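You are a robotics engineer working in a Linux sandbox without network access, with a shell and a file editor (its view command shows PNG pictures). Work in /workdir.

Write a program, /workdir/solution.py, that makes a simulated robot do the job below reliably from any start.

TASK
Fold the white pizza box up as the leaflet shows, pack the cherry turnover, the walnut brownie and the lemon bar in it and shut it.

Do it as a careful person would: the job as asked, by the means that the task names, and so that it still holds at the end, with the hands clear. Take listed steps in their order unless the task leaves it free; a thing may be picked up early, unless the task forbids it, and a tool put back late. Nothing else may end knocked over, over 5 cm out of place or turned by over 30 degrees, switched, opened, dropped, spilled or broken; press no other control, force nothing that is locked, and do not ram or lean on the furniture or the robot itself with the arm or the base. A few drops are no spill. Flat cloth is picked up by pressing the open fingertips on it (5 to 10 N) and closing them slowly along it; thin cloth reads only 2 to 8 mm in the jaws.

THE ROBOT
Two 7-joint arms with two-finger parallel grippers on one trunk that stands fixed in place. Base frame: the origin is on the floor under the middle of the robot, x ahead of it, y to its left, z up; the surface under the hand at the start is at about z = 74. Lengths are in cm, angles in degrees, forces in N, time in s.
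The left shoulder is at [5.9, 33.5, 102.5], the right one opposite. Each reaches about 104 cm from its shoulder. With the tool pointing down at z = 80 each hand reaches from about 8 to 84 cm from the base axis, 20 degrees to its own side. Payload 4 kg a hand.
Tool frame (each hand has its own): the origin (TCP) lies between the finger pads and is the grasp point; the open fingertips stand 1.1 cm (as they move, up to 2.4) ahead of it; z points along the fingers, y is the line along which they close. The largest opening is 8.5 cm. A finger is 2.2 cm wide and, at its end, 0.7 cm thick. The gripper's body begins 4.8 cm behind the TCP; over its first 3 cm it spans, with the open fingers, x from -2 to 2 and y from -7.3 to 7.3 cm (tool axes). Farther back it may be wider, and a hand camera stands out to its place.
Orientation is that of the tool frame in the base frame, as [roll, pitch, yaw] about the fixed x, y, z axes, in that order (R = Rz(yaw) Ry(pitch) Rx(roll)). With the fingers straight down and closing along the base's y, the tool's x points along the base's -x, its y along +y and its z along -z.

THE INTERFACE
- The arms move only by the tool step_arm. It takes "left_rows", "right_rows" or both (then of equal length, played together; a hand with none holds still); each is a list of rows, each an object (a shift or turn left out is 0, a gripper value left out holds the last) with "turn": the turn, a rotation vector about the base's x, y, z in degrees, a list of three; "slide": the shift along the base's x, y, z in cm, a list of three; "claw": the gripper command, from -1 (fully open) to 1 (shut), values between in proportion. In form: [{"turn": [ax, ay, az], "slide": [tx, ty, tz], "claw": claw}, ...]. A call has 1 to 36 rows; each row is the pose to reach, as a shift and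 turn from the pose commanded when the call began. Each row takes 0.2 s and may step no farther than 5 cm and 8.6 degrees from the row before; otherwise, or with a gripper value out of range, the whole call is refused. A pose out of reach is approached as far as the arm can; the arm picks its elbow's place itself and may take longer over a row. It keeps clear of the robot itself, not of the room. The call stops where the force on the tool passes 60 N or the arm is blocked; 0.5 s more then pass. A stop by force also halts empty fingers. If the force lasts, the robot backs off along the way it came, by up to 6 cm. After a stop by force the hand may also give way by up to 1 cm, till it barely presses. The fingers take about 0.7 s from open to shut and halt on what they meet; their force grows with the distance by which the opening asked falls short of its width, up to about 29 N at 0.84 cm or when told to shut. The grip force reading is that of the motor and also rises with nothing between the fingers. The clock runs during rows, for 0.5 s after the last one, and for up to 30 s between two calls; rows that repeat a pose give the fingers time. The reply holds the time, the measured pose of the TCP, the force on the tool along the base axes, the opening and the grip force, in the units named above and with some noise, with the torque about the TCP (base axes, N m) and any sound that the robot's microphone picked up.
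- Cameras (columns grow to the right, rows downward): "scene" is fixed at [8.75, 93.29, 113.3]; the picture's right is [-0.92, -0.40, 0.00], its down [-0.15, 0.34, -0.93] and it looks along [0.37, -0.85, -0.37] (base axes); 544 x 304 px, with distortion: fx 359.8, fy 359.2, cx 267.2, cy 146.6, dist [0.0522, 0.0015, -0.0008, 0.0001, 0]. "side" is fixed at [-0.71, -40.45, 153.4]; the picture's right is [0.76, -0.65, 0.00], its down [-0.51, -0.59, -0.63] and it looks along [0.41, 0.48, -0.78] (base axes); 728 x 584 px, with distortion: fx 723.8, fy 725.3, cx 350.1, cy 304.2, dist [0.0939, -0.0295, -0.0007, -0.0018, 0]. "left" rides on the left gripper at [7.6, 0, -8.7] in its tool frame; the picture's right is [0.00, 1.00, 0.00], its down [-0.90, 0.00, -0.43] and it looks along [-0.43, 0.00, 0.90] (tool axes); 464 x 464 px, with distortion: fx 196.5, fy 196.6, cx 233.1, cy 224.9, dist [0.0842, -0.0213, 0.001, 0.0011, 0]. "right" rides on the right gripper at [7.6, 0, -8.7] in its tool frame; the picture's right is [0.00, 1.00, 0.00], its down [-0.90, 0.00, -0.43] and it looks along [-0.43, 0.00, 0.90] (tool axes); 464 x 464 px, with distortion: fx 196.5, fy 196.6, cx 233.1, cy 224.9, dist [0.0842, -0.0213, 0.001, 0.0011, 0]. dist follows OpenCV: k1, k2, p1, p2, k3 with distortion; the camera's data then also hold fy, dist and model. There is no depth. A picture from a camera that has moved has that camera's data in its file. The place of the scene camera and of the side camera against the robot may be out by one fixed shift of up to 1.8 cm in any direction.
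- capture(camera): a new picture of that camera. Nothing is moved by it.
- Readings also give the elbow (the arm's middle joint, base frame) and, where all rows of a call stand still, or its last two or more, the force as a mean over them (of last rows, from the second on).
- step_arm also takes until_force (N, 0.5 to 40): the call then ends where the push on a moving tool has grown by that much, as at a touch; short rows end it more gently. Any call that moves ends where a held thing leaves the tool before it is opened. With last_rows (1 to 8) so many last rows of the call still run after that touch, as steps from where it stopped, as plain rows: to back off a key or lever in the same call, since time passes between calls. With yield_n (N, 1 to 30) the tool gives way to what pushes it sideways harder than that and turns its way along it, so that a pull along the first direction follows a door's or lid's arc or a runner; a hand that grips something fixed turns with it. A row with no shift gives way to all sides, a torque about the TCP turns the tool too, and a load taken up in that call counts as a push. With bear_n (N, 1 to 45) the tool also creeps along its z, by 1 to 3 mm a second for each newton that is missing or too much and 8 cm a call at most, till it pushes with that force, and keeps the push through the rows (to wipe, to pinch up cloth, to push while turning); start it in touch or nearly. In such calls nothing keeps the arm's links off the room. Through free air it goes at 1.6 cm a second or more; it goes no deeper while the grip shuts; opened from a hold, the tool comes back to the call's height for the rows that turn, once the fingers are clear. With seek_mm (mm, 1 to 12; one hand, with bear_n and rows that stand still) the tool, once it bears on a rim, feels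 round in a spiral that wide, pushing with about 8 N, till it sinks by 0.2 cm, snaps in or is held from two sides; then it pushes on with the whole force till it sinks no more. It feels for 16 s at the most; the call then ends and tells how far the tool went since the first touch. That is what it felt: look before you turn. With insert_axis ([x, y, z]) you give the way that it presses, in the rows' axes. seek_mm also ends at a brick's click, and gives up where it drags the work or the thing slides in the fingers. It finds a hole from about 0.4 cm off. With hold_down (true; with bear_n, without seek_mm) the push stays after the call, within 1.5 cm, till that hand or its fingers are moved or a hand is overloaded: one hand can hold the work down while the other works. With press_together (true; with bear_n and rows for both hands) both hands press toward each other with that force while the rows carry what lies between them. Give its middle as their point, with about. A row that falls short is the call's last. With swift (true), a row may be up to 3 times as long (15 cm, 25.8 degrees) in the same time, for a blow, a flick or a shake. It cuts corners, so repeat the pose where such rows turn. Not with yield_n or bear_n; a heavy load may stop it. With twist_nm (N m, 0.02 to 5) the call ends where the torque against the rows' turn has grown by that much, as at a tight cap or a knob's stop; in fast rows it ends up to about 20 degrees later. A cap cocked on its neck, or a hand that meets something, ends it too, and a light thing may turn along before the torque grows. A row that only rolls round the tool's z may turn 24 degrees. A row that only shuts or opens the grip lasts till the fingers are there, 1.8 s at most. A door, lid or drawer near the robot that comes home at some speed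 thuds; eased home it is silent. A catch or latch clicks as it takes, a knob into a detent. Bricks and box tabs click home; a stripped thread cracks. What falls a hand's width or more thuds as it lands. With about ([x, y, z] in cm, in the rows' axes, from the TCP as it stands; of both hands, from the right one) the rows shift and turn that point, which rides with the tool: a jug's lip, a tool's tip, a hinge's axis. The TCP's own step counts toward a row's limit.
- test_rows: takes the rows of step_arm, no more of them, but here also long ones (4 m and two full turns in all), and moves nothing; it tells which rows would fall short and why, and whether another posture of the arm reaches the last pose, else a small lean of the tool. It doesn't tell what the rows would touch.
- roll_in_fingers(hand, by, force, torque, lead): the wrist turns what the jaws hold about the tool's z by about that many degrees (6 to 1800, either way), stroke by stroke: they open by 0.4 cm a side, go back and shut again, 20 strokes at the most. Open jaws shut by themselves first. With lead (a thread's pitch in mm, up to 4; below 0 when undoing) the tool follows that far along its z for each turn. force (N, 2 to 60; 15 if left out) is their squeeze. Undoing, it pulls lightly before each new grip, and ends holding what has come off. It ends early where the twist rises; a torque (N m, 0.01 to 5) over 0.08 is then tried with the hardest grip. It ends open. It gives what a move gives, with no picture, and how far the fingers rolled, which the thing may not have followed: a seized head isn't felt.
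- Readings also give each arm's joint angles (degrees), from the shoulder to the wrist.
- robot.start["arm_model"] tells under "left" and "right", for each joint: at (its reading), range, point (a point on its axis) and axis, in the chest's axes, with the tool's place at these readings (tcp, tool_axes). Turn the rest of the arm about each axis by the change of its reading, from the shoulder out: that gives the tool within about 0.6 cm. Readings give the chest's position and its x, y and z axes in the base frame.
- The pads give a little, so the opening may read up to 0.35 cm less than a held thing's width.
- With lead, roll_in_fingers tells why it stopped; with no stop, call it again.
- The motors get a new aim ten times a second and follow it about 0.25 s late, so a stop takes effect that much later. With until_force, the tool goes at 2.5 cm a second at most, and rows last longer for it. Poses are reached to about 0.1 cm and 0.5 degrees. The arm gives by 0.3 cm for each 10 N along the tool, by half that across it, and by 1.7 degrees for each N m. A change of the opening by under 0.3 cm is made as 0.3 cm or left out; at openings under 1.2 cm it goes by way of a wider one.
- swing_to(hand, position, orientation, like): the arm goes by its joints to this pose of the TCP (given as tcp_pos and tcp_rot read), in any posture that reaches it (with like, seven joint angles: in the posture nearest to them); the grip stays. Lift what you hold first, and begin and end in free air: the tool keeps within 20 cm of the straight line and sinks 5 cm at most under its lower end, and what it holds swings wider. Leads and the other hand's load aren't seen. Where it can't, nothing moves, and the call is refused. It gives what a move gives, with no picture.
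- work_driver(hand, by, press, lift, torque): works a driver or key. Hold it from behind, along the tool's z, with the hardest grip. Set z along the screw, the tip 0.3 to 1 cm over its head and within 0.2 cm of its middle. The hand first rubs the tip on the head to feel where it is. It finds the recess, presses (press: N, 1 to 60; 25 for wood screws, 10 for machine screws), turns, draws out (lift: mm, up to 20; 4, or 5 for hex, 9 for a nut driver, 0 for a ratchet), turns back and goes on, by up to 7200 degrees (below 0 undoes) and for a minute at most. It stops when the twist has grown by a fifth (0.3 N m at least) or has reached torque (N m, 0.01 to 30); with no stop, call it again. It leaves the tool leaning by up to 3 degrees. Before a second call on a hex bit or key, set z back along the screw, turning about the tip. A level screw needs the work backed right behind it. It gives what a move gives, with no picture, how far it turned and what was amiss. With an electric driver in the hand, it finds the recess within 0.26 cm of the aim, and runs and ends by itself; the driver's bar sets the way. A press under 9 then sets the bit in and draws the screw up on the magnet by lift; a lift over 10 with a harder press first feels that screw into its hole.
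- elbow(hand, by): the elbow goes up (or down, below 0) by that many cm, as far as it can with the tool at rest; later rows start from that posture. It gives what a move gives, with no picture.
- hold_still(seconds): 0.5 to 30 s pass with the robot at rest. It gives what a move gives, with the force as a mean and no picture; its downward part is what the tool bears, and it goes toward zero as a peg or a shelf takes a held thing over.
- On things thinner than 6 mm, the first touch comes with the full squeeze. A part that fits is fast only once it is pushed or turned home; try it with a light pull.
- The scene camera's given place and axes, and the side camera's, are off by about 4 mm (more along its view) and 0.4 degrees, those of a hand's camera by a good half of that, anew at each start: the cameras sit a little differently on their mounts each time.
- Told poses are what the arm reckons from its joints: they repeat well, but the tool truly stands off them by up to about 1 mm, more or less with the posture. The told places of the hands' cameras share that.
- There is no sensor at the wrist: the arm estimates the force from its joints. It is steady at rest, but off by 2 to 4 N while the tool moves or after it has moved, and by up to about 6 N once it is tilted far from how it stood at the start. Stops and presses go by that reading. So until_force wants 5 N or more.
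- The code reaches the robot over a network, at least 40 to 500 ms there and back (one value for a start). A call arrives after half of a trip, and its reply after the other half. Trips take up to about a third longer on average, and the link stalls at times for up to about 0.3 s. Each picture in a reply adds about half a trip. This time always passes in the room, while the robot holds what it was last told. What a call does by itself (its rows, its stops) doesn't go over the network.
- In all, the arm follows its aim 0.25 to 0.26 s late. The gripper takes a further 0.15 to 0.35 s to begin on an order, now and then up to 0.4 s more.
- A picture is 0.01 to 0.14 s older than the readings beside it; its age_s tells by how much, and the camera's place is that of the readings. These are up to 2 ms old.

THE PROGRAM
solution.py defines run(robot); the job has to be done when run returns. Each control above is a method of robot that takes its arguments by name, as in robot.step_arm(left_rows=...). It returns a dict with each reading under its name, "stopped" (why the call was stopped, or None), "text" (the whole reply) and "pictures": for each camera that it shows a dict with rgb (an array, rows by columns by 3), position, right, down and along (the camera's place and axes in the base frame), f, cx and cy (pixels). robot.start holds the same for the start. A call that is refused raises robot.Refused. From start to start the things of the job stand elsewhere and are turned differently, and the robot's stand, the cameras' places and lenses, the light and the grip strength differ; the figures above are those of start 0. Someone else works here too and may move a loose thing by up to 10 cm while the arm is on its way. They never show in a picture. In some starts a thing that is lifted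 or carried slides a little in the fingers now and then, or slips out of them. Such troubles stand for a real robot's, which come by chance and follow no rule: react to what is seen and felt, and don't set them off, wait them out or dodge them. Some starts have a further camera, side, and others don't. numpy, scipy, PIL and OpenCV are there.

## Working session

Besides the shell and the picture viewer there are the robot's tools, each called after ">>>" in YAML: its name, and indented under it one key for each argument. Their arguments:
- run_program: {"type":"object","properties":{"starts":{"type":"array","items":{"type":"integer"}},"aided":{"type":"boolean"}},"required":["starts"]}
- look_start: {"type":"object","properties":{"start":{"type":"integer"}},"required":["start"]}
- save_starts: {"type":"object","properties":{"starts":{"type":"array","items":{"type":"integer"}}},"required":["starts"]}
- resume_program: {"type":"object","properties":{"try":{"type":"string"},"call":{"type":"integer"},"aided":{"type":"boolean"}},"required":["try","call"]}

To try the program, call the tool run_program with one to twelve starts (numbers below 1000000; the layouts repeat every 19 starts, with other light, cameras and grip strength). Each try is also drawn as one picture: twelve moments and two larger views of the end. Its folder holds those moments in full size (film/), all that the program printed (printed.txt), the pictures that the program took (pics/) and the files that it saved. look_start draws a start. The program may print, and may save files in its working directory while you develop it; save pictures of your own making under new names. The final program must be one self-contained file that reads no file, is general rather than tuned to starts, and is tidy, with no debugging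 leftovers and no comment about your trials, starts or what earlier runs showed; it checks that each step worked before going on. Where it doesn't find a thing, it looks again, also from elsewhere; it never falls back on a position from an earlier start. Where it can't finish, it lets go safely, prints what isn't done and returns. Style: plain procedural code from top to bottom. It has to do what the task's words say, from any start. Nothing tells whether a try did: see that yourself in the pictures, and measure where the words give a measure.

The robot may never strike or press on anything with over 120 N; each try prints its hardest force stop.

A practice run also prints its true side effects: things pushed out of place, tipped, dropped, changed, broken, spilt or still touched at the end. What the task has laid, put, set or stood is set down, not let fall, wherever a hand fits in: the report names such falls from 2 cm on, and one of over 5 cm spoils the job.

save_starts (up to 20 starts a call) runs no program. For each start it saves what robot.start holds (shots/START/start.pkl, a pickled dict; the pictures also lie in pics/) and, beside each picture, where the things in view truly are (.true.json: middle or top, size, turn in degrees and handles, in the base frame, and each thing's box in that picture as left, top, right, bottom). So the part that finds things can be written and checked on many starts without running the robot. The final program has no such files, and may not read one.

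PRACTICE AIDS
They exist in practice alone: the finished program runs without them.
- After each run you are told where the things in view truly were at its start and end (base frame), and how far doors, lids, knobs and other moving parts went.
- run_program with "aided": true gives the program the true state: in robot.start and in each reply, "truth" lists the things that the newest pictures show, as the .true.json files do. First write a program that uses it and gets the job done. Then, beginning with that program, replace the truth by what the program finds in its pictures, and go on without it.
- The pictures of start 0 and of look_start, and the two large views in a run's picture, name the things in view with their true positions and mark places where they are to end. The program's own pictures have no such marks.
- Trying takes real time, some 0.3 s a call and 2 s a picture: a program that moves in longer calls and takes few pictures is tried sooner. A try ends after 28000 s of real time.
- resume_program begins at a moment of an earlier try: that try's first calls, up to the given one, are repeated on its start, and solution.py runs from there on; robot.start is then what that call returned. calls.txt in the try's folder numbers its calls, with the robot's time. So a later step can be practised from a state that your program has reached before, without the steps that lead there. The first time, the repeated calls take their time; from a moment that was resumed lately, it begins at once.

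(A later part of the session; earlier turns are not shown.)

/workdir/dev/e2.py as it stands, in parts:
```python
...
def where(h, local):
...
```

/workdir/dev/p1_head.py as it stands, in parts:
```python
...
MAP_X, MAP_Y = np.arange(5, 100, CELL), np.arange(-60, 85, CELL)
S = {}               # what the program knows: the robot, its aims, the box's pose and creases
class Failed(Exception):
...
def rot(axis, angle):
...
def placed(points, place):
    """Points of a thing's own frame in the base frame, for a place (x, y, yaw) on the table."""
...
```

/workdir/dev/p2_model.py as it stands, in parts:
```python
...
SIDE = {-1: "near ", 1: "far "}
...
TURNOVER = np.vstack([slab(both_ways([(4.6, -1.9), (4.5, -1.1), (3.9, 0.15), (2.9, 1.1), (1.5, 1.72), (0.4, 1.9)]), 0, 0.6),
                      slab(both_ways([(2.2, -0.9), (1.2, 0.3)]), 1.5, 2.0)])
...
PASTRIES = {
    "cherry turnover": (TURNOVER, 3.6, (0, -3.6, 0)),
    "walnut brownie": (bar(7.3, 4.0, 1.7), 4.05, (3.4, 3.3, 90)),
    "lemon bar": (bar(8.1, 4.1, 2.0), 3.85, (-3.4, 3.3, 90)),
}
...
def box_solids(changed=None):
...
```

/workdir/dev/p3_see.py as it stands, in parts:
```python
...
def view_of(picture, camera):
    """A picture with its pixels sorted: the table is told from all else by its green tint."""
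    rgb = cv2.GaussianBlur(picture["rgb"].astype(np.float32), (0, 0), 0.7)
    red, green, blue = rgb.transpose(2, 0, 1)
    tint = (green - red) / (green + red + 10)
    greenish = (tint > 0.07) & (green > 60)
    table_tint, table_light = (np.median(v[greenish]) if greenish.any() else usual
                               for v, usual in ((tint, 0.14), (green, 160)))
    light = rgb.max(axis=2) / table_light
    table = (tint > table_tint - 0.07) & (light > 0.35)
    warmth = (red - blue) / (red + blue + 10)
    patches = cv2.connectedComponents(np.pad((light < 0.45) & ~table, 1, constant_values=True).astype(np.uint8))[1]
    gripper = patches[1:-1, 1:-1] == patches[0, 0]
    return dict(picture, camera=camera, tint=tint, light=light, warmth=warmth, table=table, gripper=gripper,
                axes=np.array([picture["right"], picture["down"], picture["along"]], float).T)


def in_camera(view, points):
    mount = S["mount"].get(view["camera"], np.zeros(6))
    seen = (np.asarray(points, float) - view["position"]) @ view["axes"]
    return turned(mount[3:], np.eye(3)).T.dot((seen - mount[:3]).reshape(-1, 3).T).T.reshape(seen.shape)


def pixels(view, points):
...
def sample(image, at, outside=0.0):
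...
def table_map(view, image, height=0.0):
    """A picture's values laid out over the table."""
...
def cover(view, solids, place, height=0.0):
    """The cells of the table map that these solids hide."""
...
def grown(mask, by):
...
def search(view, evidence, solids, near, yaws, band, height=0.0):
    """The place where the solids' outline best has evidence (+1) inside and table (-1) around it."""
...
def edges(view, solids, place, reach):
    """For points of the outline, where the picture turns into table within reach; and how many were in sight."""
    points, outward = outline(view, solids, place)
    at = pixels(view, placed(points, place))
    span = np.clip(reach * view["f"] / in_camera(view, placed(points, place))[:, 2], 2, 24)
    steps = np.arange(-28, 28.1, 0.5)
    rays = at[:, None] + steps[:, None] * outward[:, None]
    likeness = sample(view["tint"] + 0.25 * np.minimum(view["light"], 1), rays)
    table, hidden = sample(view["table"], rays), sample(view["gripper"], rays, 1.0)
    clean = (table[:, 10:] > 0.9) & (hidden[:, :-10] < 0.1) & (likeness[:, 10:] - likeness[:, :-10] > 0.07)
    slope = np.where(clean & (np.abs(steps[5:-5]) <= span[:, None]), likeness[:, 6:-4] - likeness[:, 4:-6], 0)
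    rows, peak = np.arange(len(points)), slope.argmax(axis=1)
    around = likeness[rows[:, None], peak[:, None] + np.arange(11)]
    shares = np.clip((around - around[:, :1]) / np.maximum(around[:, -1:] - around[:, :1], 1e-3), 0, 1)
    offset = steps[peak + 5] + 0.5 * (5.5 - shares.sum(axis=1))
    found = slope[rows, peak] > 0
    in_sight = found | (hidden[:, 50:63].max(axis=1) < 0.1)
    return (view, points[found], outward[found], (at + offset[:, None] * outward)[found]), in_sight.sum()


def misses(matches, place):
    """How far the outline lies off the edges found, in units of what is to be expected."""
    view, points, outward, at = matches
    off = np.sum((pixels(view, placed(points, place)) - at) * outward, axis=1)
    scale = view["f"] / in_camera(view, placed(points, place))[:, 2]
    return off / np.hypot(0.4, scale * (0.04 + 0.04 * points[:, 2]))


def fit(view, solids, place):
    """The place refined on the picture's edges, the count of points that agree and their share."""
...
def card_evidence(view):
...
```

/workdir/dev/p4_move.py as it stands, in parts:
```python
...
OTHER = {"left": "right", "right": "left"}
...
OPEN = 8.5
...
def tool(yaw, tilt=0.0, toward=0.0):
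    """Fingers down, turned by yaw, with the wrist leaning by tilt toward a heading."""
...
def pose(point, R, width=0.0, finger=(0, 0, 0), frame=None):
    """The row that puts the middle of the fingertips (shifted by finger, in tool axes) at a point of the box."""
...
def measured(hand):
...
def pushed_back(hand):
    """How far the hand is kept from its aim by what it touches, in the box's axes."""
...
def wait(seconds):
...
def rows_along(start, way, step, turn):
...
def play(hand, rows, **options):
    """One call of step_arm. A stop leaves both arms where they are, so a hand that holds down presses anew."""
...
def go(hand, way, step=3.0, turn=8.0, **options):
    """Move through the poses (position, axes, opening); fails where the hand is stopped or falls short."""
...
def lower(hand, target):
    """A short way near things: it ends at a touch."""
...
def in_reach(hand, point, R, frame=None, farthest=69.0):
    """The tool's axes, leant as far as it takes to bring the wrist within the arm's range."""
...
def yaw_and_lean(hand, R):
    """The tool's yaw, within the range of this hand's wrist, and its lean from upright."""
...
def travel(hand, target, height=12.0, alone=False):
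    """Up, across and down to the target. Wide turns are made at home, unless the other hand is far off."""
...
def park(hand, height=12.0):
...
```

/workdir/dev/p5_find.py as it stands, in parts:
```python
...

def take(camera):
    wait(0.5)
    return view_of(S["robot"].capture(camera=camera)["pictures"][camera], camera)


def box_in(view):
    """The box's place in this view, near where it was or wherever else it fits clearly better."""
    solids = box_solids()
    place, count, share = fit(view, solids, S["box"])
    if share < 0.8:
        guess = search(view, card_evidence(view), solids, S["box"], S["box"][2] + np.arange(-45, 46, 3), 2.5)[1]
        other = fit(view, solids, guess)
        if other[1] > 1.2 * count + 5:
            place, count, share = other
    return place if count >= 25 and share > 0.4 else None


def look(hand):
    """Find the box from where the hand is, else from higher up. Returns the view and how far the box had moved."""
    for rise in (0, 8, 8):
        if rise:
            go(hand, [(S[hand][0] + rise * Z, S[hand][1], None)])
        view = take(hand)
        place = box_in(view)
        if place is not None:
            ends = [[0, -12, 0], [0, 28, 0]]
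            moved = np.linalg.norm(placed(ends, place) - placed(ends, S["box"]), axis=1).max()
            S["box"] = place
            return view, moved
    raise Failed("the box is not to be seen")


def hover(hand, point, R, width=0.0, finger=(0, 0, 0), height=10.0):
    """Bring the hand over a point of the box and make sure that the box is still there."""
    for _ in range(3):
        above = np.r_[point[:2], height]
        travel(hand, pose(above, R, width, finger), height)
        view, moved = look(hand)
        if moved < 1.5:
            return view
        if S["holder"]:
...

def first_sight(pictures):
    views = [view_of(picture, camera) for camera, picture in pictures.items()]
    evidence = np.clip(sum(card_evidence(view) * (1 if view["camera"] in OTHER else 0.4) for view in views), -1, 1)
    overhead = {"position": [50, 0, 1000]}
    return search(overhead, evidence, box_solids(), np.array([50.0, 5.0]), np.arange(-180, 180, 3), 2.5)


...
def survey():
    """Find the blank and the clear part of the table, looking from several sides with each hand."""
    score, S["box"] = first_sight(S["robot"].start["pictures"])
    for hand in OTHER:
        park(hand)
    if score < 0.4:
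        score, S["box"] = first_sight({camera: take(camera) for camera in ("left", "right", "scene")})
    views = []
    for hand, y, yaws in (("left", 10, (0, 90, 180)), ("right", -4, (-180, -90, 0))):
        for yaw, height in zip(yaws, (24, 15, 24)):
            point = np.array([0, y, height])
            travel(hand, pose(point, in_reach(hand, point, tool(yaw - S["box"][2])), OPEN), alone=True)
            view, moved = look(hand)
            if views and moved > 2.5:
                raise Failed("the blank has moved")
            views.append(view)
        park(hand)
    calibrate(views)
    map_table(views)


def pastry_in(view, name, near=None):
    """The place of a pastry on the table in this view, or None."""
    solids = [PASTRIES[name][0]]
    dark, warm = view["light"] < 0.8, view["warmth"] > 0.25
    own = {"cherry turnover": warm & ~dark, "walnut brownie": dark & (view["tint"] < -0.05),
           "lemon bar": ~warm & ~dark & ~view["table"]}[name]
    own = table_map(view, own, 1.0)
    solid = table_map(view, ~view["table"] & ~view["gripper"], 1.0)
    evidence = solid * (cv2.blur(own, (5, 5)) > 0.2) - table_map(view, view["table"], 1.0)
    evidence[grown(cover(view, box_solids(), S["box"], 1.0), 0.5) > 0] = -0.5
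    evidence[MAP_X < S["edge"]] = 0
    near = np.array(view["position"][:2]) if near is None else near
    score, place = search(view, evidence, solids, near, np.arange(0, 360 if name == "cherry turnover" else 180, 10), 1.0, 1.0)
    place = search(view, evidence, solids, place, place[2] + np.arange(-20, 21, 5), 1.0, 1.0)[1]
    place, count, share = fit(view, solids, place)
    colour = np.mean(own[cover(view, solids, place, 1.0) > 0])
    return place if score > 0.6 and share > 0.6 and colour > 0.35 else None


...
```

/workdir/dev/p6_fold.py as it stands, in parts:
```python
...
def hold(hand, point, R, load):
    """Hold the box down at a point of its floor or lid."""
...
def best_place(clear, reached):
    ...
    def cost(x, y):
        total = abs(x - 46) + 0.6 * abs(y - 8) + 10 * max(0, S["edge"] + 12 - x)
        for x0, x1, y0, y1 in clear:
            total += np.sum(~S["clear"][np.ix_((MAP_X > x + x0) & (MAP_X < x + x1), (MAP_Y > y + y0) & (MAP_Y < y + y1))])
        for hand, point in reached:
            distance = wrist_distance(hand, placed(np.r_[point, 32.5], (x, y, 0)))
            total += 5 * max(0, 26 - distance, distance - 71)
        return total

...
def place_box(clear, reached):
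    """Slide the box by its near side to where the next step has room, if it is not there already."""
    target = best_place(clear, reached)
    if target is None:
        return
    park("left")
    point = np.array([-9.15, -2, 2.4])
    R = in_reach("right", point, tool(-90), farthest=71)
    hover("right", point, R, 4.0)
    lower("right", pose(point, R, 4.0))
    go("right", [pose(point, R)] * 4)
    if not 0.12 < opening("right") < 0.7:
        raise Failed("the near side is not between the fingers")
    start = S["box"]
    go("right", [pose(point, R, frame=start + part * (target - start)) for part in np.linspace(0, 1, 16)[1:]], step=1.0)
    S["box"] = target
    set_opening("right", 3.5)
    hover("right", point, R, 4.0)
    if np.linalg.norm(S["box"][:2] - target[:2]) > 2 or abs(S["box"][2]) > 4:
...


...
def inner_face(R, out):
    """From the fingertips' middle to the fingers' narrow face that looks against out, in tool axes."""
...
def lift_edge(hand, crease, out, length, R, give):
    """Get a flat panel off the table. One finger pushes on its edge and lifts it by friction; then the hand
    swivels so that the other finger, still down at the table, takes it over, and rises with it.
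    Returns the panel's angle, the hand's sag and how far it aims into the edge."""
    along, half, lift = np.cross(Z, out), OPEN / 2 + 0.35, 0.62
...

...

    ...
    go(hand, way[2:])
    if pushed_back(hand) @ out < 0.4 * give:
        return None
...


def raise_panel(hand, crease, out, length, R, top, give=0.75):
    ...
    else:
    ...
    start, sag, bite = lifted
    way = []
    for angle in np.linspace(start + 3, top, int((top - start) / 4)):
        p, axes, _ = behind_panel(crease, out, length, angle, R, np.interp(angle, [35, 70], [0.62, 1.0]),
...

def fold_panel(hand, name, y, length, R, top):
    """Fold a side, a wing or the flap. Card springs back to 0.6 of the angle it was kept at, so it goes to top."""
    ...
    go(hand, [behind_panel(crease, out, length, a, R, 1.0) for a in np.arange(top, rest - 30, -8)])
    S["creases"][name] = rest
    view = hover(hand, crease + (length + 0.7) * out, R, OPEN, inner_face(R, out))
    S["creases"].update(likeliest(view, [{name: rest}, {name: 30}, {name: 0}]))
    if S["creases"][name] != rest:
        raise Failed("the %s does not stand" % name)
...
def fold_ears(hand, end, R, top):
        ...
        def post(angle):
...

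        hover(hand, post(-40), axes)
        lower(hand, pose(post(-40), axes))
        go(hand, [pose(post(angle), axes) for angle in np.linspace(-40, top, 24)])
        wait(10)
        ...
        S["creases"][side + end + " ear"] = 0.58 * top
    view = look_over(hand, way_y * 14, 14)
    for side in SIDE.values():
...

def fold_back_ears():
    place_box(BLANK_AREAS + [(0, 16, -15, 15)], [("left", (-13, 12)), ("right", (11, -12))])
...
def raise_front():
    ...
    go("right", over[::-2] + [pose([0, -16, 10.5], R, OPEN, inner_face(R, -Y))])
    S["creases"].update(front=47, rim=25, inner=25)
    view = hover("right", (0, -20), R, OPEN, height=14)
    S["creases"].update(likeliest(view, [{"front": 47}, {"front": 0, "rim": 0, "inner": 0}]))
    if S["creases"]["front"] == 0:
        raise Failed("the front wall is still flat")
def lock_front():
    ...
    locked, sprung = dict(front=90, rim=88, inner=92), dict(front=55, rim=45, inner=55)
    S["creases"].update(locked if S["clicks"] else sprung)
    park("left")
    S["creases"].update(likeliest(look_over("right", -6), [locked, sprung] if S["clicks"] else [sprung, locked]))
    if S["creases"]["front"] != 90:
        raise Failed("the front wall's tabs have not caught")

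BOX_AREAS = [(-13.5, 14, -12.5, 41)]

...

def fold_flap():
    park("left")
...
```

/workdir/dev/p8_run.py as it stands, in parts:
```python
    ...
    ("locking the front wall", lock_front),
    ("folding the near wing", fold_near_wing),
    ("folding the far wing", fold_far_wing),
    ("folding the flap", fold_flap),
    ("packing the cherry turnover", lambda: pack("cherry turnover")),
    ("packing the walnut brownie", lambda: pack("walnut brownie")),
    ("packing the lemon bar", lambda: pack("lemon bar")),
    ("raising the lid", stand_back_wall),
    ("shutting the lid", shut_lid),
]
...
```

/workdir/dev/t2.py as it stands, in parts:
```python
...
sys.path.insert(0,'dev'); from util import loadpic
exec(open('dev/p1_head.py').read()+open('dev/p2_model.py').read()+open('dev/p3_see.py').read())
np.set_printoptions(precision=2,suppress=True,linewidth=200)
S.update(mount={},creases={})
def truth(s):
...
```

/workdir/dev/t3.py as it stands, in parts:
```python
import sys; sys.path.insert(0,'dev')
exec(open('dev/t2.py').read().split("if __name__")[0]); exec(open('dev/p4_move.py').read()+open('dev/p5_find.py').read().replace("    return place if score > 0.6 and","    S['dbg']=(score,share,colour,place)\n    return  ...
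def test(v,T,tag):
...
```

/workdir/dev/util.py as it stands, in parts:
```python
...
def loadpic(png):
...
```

View /tmp/m.png

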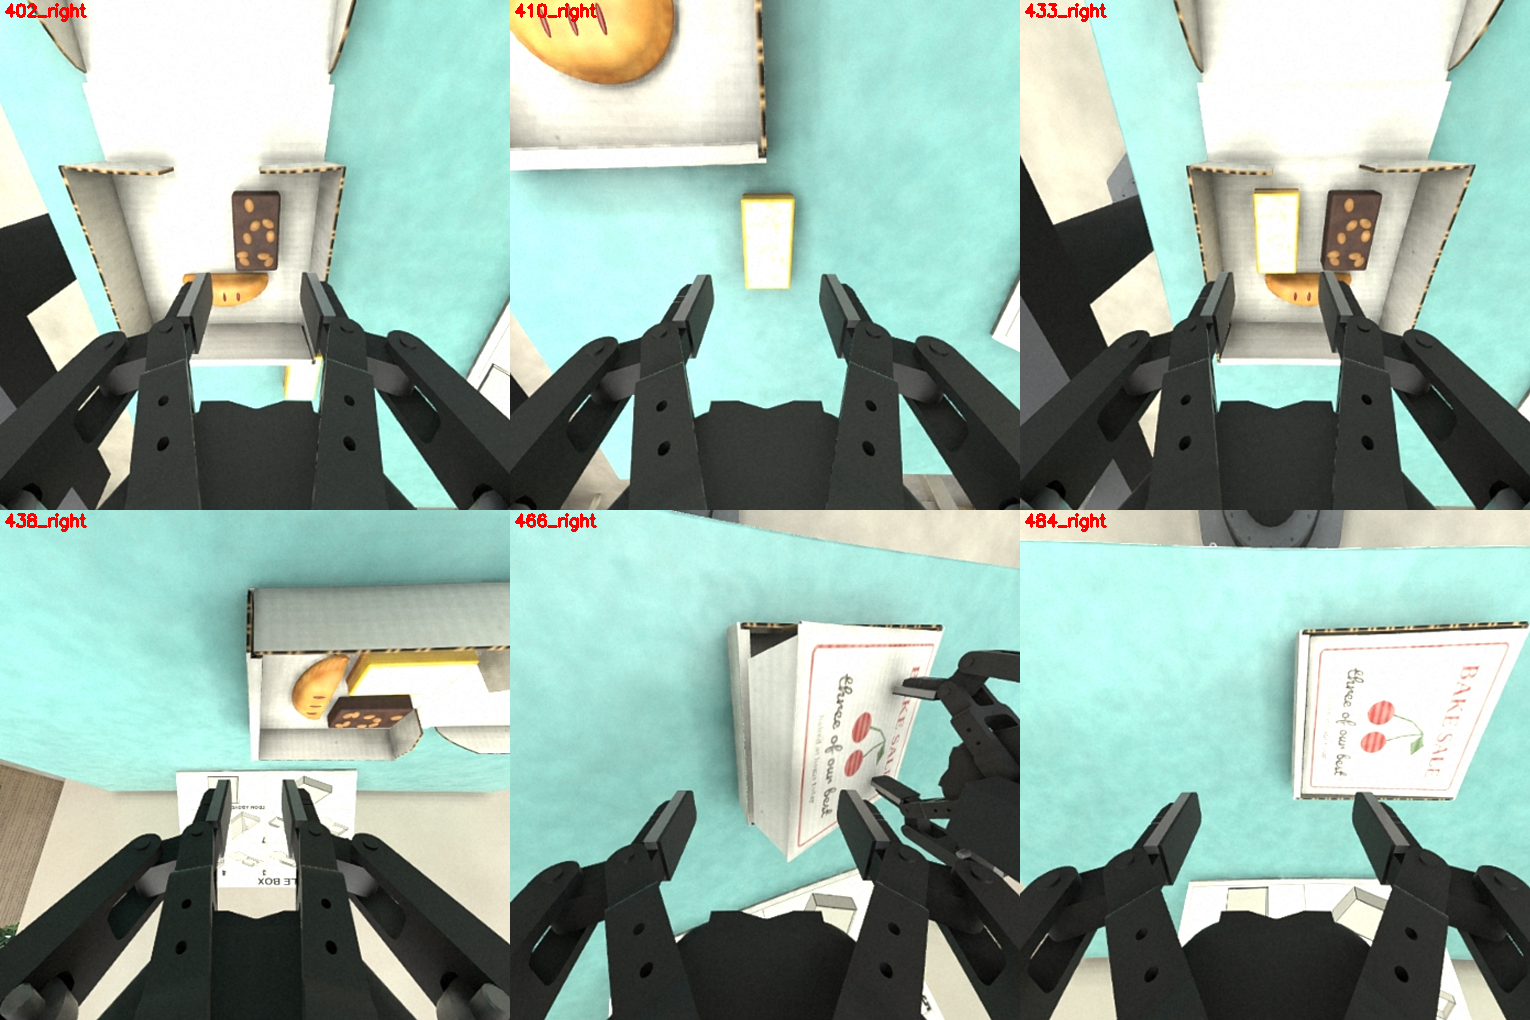

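```bash
cd /workdir && python3 - <<'EOF'
p='dev/p3_see.py'; s=open(p).read()
old=s[s.index("    warmth = (red - blue)"):s.index("def in_camera")]
new='''    warmth = (red - blue) / (red + blue + 10)
    brown = (tint < -0.08) & (light > 0.3) & (light < 0.8)
    gripper = cv2.morphologyEx(np.uint8((light < 0.45) & ~table & (tint > -0.08)), cv2.MORPH_OPEN, np.ones((4, 4))) > 0
    return dict(picture, camera=camera, green=(green - red) / table_light, light=light, warmth=warmth, table=table,
                brown=brown, gripper=gripper, axes=np.array([picture["right"], picture["down"], picture["along"]], float).T)


'''
s=s.replace(old,new)
old=s[s.index("    likeness = sample("):s.index("def misses")]
new='''    green, table, hidden = sample(view["green"], rays), sample(view["table"], rays), sample(view["gripper"], rays, 1.0)
    clean = (table[:, 10:] > 0.9) & (hidden[:, :-10] < 0.1) & (green[:, 10:] - green[:, :-10] > 0.075)
    slope = np.where(clean & (np.abs(steps[5:-5]) <= span[:, None]), green[:, 6:-4] - green[:, 4:-6], 0)
    rows, peak = np.arange(len(points)), slope.argmax(axis=1)
    around = green[rows[:, None], peak[:, None] + np.arange(11)]
    shares = np.clip((around - around[:, :1]) / np.maximum(around[:, -1:] - around[:, :1], 1e-3), 0, 1)
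    offset = steps[peak + 5] + 0.5 * (5.5 - shares.sum(axis=1))
    found = slope[rows, peak] > 0
    in_sight = (hidden[:, 50:63].max(axis=1) < 0.1) & (placed(points, place)[:, 0] > S["edge"] + 0.5)
    return (view, points[found], outward[found], (at + offset[:, None] * outward)[found]), np.sum(found | in_sight)


'''
s=s.replace(old,new)
open(p,'w').write(s)
p='dev/p5_find.py'; s=open(p).read()
s=s.replace('''"walnut brownie": dark & (view["tint"] < -0.05),''','''"walnut brownie": view["brown"],''')
open(p,'w').write(s)
EOF
sed -i 's/S.update(mount={},creases={})/S.update(mount={},creases={},edge=0)/' dev/t1.py dev/t2.py
cat >> dev/t3.py <<'EOF'
S['creases'].update(flap=81)
for f in sorted(glob.glob('runs/033_start2/pics/4[0-2]*right.png')): test(view_of(loadpic(f),'right'),truth(2),f[-13:-10])
for s in range(19):
    st=pickle.load(open(f'shots/{s}/start.pkl','rb')); v=view_of(st['pictures']['right'],'right'); rgb=cv2.GaussianBlur(v['rgb'].astype(np.float32),(0,0),.7)[400:,170:300]
    t=(rgb[...,1]-rgb[...,0])/(rgb[...,1]+rgb[...,0]+10); print(s,np.percentile(t,[1,50,99]),np.percentile(v['light'][400:,170:300],[50,99]),v['gripper'][400:,170:300].mean().round(2),end=' | ')
EOF
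python3 dev/t3.py
```

```text
 0 | c NONE 0.41 0.95 0.33 [-0.1  -0.22 -0.09] | w ok   0.80 1.00 0.62 [ 0.34 -0.08 -0.45] | l ok   0.81 1.00 0.76 [-0.01 -0.09 -0.18]
 1 | c ok   0.87 0.97 0.74 [0.26 0.28 0.5 ] | w ok   0.81 0.93 0.49 [ 0.26  0.24 -0.66] | l ok   0.82 1.00 0.72 [ 0.3   0.18 -0.89]
 2 | c ok   0.86 0.79 0.70 [ 0.09  0.01 -0.28] | w ok   0.84 1.00 0.61 [ 0.06 -0.09 -0.16] | l ok   0.78 1.00 0.62 [-0.06 -0.03 -0.48]
 3 | c ok   0.84 0.88 0.77 [-0.1  -0.1  -0.29] | w ok   0.83 0.97 0.58 [-0.01  0.08  0.72] | l ok   0.80 1.00 0.81 [0.01 0.04 0.27]
 4 | c ok   0.89 1.00 0.87 [-0.07 -0.08  0.69] | w ok   0.85 1.00 0.63 [-0.54 -0.3  -0.21] | l ok   0.85 1.00 0.82 [-0.31 -0.18  0.12]
 5 | c ok   0.86 0.97 0.69 [ 0.03 -0.17 -0.18] | w ok   0.80 1.00 0.57 [ 0.03 -0.34  0.39] | l ok   0.83 1.00 0.77 [ 0.1  -0.16 -0.89]
 6 | c ok   0.80 0.97 0.76 [-0.21 -0.24 -0.25] | w ok   0.83 1.00 0.60 [-0.16 -0.25  0.29] | l NONE 0.47 0.94 0.31 [-0.18 -0.22 -0.6 ]
 7 | c ok   0.84 1.00 0.78 [-0.42  0.01  0.41] | w ok   0.79 1.00 0.53 [-0.37 -0.01 -0.11] | l ok   0.83 1.00 0.64 [-0.33  0.06 -0.5 ]
 8 | c ok   0.82 1.00 0.80 [-0.25  0.19 -0.49] | w ok   0.83 1.00 0.59 [-0.01 -0.21 -0.2 ] | l ok   0.80 1.00 0.67 [ 0.03 -0.05  0.63]
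 9 | c ok   0.87 1.00 0.73 [-0.16 -0.37 -0.34] | w ok   0.80 1.00 0.54 [-0.28 -0.37  0.21] | l ok   0.76 1.00 0.70 [-0.1  -0.45  0.73]
10 | c ok   0.85 1.00 0.74 [-0.11 -0.23  0.64] | w ok   0.89 1.00 0.60 [-0.26 -0.34 -0.3 ] | l ok   0.74 1.00 0.58 [-0.08 -0.15  0.95]
11 | c ok   0.83 1.00 0.82 [-0.23 -0.03 -0.65] | w ok   0.88 1.00 0.59 [-0.19 -0.06  1.03] | l ok   0.70 1.00 0.60 [-0.17 -0.13  0.31]
12 | c ok   0.85 1.00 0.80 [ 0.15  0.15 -0.14] | w ok   0.81 1.00 0.58 [ 0.16  0.1  -0.62] | l ok   0.81 1.00 0.69 [ 0.03  0.02 -0.35]
13 | c ok   0.86 0.97 0.73 [-0.41 -0.19 -0.03] | w ok   0.84 0.95 0.59 [-0.48 -0.21  0.01] | l ok   0.72 1.00 0.57 [-0.48 -0.26  0.04]
14 | c ok   0.83 1.00 0.82 [0.31 0.07 0.34] | w ok   0.79 1.00 0.61 [ 0.34  0.08 -0.45] | l ok   0.82 1.00 0.66 [0.48 0.08 0.54]
15 | c ok   0.90 1.00 0.78 [-0.17 -0.03  0.11] | w ok   0.89 1.00 0.65 [-0.02 -0.16 -0.19] | l ok   0.74 1.00 0.63 [ 0.03 -0.03  0.27]
16 | c ok   0.82 1.00 0.80 [-0.21  0.07 -0.01] | w ok   0.84 0.97 0.51 [0.04 0.34 0.64] | l ok   0.79 1.00 0.67 [-0.07  0.25 -1.43]
17 | c ok   0.83 0.97 0.84 [-0.22 -0.1  -0.22] | w ok   0.79 0.97 0.57 [ 0.1  -0.19 -0.28] | l ok   0.83 1.00 0.74 [ 0.07 -0.1   0.09]
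18 | c ok   0.83 0.97 0.68 [-0.45  0.16 -0.03] | w NONE 0.50 0.96 0.44 [-0.26  0.06 -0.23] | l ok   0.73 0.93 0.64 [-0.3   0.27 -0.7 ]
355 | c ok   0.85 1.00 0.81 [ 0.09 -0.04 -0.1 ] | w ok   0.80 1.00 0.56 [ 0.09  0.01 -0.34] | l ok   0.85 1.00 0.62 [ 0.02 -0.04 -0.3 ]
358 | c ok   0.89 0.97 0.71 [ 0.1   0.02 -0.23] | w ok   0.60 1.00 0.58 [-0.01  0.17 -0.14] | l NONE 0.33 0.14 0.02 [-13.7  -12.14 -20.12]
361 | c ok   0.89 1.00 0.79 [ 0.1  -0.03 -0.22] | w ok   0.79 1.00 0.57 [ 0.08  0.   -0.09] | l ok   0.81 1.00 0.63 [ 0.   -0.03 -0.22]
364 | c ok   0.88 0.97 0.71 [ 0.1   0.05 -0.27] | w NONE 0.59 1.00 0.58 [-0.02  0.17 -0.12] | l NONE 0.33 0.43 0.04 [-13.98 -13.56 -58.05]
367 | c ok   0.86 1.00 0.74 [ 0.05 -0.05 -0.29] | w ok   0.82 1.00 0.57 [ 0.05 -0.04 -0.15] | l ok   0.75 1.00 0.63 [-0.04 -0.06 -0.2 ]
371 | c ok   0.86 1.00 0.73 [0.06 0.02 0.02] | w ok   0.76 1.00 0.50 [ 0.07  0.06 -0.3 ] | l NONE 0.46 0.54 0.84 [ 26.07  -9.13 -86.37]
374 | c ok   0.65 0.96 0.56 [ 0.26 -0.04  1.39] | w ok   0.83 1.00 0.56 [ 0.13 -0.04 -0.14] | l ok   0.76 1.00 0.78 [-0.01 -0.12 -0.35]
377 | c ok   0.72 0.62 0.62 [ 0.04 -0.05 -1.29] | w ok   0.84 1.00 0.60 [ 0.02 -0.02  0.46] | l ok   0.81 0.86 0.66 [-0.12  0.   -0.41]
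380 | c ok   0.84 1.00 0.61 [ 0.11 -0.06 -0.  ] | w ok   0.62 1.00 0.47 [0.1  0.09 0.39] | l ok   0.77 1.00 0.62 [0.03 0.04 0.33]
402 | c NONE 0.24 0.70 0.00 [ 27.98  17.13 -69.6 ] | w NONE 0.27 0.59 0.00 [ 1.33 20.68 34.01] | l NONE 0.47 0.54 0.63 [-0.08  0.55  3.06]
407 | c NONE 0.40 0.50 0.05 [  15.36   13.84 -122.01] | w NONE 0.41 0.80 0.00 [ 1.25 20.6  33.02] | l ok   0.76 1.00 0.63 [-0.03 -0.04 -0.22]
410 | c NONE 0.42 0.53 0.00 [14.41 13.15 58.11] | w NONE 0.44 0.85 0.00 [ 1.37 21.29 33.32] | l ok   0.63 1.00 0.69 [ 0.05 -0.1   0.43]
413 | c NONE 0.39 0.47 0.10 [14.49 13.87 57.94] | w NONE 0.39 0.82 0.00 [ 1.26 20.6  33.05] | l ok   0.81 1.00 0.63 [-0.02 -0.05 -0.09]
416 | c NONE 0.42 0.50 0.01 [  14.85   13.01 -121.63] | w NONE 0.46 0.85 0.00 [ 1.33 21.3  33.12] | l ok   0.65 1.00 0.70 [ 0.02 -0.09 -0.  ]
419 | c NONE 0.37 0.41 0.11 [14.45 13.58 58.  ] | w NONE 0.40 0.82 0.00 [ 1.25 20.57 33.11] | l ok   0.78 1.00 0.63 [-0.03 -0.09 -0.33]
422 | c NONE 0.43 0.50 0.01 [  14.86   12.97 -121.68] | w NONE 0.45 0.85 0.00 [ 1.34 21.27 33.25] | l ok   0.68 1.00 0.71 [ 0.02 -0.13  0.17]
0 [-0.05 -0.01  0.03] [0.11 0.14] 1.0 | 1 [-0.    0.04  0.08] [0.16 0.2 ] 1.0 | 2 [-0.02  0.01  0.04] [0.14 0.17] 1.0 | 3 [-0.06 -0.03  0.01] [0.15 0.17] 1.0 | 4 [-0.11 -0.05 -0.  ] [0.12 0.15] 0.8 | 5 [-0.07 -0.04 -0.  ] [0.12 0.15] 1.0 | 6 [-0.06 -0.02  0.02] [0.14 0.2 ] 1.0 | 7 [-0.04  0.    0.04] [0.1  0.12] 1.0 | 8 [-0.08 -0.02  0.03] [0.08 0.1 ] 0.99 | 9 [-0.08 -0.04 -0.01] [0.12 0.14] 0.99 | 10 [-0.02  0.01  0.04] [0.12 0.17] 1.0 | 11 [-0.07 -0.01  0.05] [0.1  0.15] 1.0 | 12 [-0.05  0.    0.05] [0.09 0.13] 1.0 | 13 [-0.06 -0.03  0.01] [0.09 0.13] 1.0 | 14 [-0.09 -0.05 -0.02] [0.16 0.19] 0.94 | 15 [-0.07 -0.01  0.03] [0.13 0.17] 1.0 | 16 [-0.09 -0.05 -0.01] [0.1  0.13] 0.97 | 17 [-0.06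 -0.02  0.02] [0.11 0.13] 1.0 | 18 [0.01 0.05 0.09] [0.1  0.13] 1.0 | 
```

```bash
cd /workdir && python3 - <<'EOF'
def sub(p,*pairs):
    s=open(p).read()
    for a,b in pairs:
        assert s.count(a)==1,(p,a,s.count(a)); s=s.replace(a,b)
    open(p,'w').write(s)
def between(p,a,b,new):
    s=open(p).read(); i=s.index(a); j=s.index(b,i) if b else len(s); open(p,'w').write(s[:i]+new+s[j:])

sub('dev/p2_model.py',("(TURNOVER, 3.6,","(TURNOVER, 3.7,"),("1.7), 4.05,","1.7), 3.96,"),("2.0), 3.85,","2.0), 3.84,"),
    ("(3.4, 3.3, 90)","(3.4, 3.4, 90)"),("(-3.4, 3.3, 90)","(-3.4, 3.4, 90)"),("(0, -3.6, 0)","(0, -3.9, 0)"))

p='dev/p5_find.py'
between(p,"def take(camera):","def first_sight",'''def take(camera):
    """A picture from rest. A hand that looks is in free air, so its aim is where it stands."""
    wait(0.5)
    if camera in OTHER and np.linalg.norm(pushed_back(camera)) > 0.25:
        S[camera] = measured(camera)
    return view_of(S["robot"].capture(camera=camera)["pictures"][camera], camera)


def likeliest(view, options):
    """Note the setting of the creases that the view bears out best; the first one where it tells nothing."""
    evidence = table_map(view, 1.0 * (~view["table"] & ~view["gripper"]) - view["table"])
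    evidence[MAP_X < S["edge"] + 1] = 0
    scores = [np.sum(evidence * cover(view, box_solids(option), S["box"])) for option in options]
    S["creases"].update(options[int(np.argmax(scores)) if max(scores) > scores[0] + 6 else 0])


def box_in(view):
    """The box's place in this view: near where it was, or wherever else it clearly fits better. None if in doubt."""
    solids = box_solids()
    place, count, share = fit(view, solids, S["box"])
    if share < 0.75:
        guess = search(view, card_evidence(view), solids, S["box"], S["box"][2] + np.arange(-45, 46, 3), 2.5)[1]
        other, other_count, other_share = fit(view, solids, guess)
        if other_count > 1.3 * count + 5:
            return other if other_count >= 70 and other_share > 0.6 else None
    return place if count >= 30 and share > 0.5 else None


def note_food(view):
    """Keep the map of the clear table up to date, as pastries may have been moved."""
    food = table_map(view, view["brown"] | (view["warmth"] > 0.25)) > 0.3
    food[(grown(cover(view, box_solids(), S["box"]), 1.5) > 0) | (MAP_X < S["edge"] + 2)[:, None]] = False
    S["clear"] = S["clear"] & (grown(food, 2.0) == 0) | (table_map(view, view["table"]) > 0.9)


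def look(hand, options=({},)):
    """Find the box and the likeliest of these settings of its creases, from where the hand is or else from higher up.
    Returns the view and how far the box had moved."""
    for rise in (0, 8, 8):
        if rise:
            play(hand, rows_along(S[hand], [(S[hand][0] + rise * Z, S[hand][1], None)], 3, 8))
        view = take(hand)
        likeliest(view, options)
        place = box_in(view)
        if place is not None:
            ends = [[0, -12, 0], [0, 28, 0]]
            moved = np.linalg.norm(placed(ends, place) - placed(ends, S["box"]), axis=1).max()
            S["box"] = place
            likeliest(view, options)
            note_food(view)
            return view, moved
    raise Failed("the box is not to be seen")


def hover(hand, point, R, width=0.0, finger=(0, 0, 0), height=10.0, options=({},)):
    """Bring the hand over a point of the box and make sure that the box is still there."""
    for _ in range(3):
        travel(hand, pose(np.r_[point[:2], height], R, width, finger), height)
        if look(hand, options)[1] < 1.5:
            return
        if S["holder"]:
            raise Failed("the box has slid from under the hand")
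    raise Failed("the box does not stay in place")


def look_over(hand, y, height=18.0, options=({},), yaw=None):
    """A view from over the box's middle line; the hand stays turned as it is unless a yaw is given."""
    point = np.array([0, y, height])
    R = tool(yaw_and_lean(hand, S[hand][1])[0] - S["box"][2] if yaw is None else yaw)
    travel(hand, pose(point, in_reach(hand, point, R), OPEN), height, alone=yaw is not None)
    return look(hand, options)[0]


''')
sub(p,("if views and moved > 2.5:","if views and moved > 1.5:"),("score > 0.6 and share > 0.6 and","score > 0.5 and share > 0.7 and"))
s=open(p).read()
s+='''

def footprint(name, place, margin):
    """A pastry's outline on the box's floor, with a margin."""
    length, width = np.ptp(PASTRIES[name][0][:, :2], axis=0) + 2 * margin
    return cv2.boxPoints(((place[0], place[1]), (length, width), place[2]))


def food_in_box():
    """The place (in the box frame) and size of the food in the box that is not yet accounted for, or None."""
    view = look_over("right", -7.5, yaw=-90)
    steps = np.arange(-8.4, 8.41, 0.1)
    at = pixels(view, placed(np.stack(np.meshgrid(steps, steps, [1.4]), -1)[:, :, 0], S["box"]))
    warmth, light = sample(view["warmth"], at), sample(view["light"], at)
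    food = np.uint8((warmth > np.percentile(warmth, 40) + 0.13) | (light < 0.45 * np.median(light)))
    food[sample(view["table"], at) > 0.1] = 0
    for name, place in S["packed"].items():
        cv2.fillConvexPoly(food, np.int32((footprint(name, place, 0.6) - steps[0]) / 0.1), 0)
    count, patches = cv2.connectedComponents(cv2.dilate(food, np.ones((7, 7))))
    rows, columns = max((np.nonzero(food * (patches == k)) for k in range(count)), key=lambda cells: len(cells[0]))
    if len(rows) < 100:
        return None
    (x, y), size, yaw = cv2.minAreaRect(np.float32(np.c_[steps[columns], steps[rows]]))
    return np.array([x, y, yaw + 90 * (size[0] < size[1])]), np.sort(size)[::-1]
'''
open(p,'w').write(s)

p='dev/p6_fold.py'
sub(p,("total += 5 * max(0, 26 - distance, distance - 71)","total += 40 * max(0, 26 - distance, distance - 71)"))
between(p,"    if pushed_back(hand) @ out < 0.4 * give:","    way = []\n    for angle in np.linspace(start + 3",'''    return pushed_back(hand) @ out > 0.4 * give, np.degrees(np.arcsin((z + lift) / length)), sag, bite


def raise_panel(hand, crease, out, length, R, top, give=0.75):
    """Lift a flat panel and bend it up to the angle top; the fingers stay on it.
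    A panel that is never felt may stand part way up already, so the last attempt goes on regardless."""
    for attempt in range(4):
        if attempt:
            go(hand, [(S[hand][0] + rot(Z, S["box"][2]) @ (2.0 * out), S[hand][1], None)])
        hover(hand, crease + (length + 0.7) * out, R, OPEN, inner_face(R, out))
        felt, start, sag, bite = lift_edge(hand, crease, out, length, R, give + 0.07 * attempt)
        if felt:
            break
''')
sub(p,("Returns the panel's angle, the hand's sag","Returns whether it is felt there, its angle, the hand's sag"))
between(p,'''    S["creases"][name] = rest
''','''    if S["creases"][name] != rest:''','''    if name.endswith("side"):
        S["creases"].update({name.replace("side", ear): -20 for ear in ("front ear", "back ear")})
    hover(hand, crease + (length + 0.7) * out, R, OPEN, inner_face(R, out), 15, [{name: a} for a in (rest, 35, 0)])
''')
between(p,"    view = look_over(hand, way_y * 14, 14)","def fold_back_ears",'''    names = [side + end + " ear" for side in SIDE.values()]
    look_over(hand, way_y * 14, 14, [dict(zip(names, (a, b))) for a in (0.58 * top, 0) for b in (0.58 * top, 0)])
    if not all(S["creases"][name] for name in names):
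        raise Failed("one of the %s ears is not folded in" % end)


''')
sub(p,("post(-40), axes)\n        lower(hand, pose(post(-40), axes))","post(-42), axes)\n        lower(hand, pose(post(-42), axes))"),("np.linspace(-40, top, 24)","np.linspace(-42, top, 24)"))
between(p,'''    S["creases"].update(front=47, rim=25, inner=25)''','''    if S["creases"]["front"] == 0:''','''    hover("right", (0, -20), R, OPEN, height=14, options=[dict(front=50, rim=28, inner=10), dict(front=0, rim=0, inner=0)])
''')
between(p,'''    S["creases"].update(locked if S["clicks"] else sprung)''','''    if S["creases"]["front"] != 90:''','''    park("left")
    look_over("right", -6, options=[locked, sprung] if S["clicks"] else [sprung, locked])
''')
between(p,"BOX_AREAS = ","def fold_flap",'''BOX_AREAS = [(-13.5, 10.5, -12.5, 41)]


def fold_far_wing():
    place_box(BOX_AREAS + [(0, 22, 19, 31)], [("left", (15, 25))])
    park("left")
    hold("right", (-2.5, 24.5), tool(0, 20, -110), 35)
    fold_panel("left", "far wing", 25, 4.12, tool(180), 146)


def fold_near_wing():
    place_box(BOX_AREAS, [("left", (-14.7, 25))])
    park("left")
    hold("right", (2.5, 24.5), tool(-180, 20, -70), 35)
    fold_panel("left", "near wing", 25, 4.12, tool(0), 146)


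''')
sub('dev/p8_run.py',('''    ("folding the near wing", fold_near_wing),
    ("folding the far wing", fold_far_wing),
''','''    ("folding the far wing", fold_far_wing),
    ("folding the near wing", fold_near_wing),
'''),('''    ("raising the lid", stand_back_wall),
''',''))
EOF
```

```text
(no output)
```

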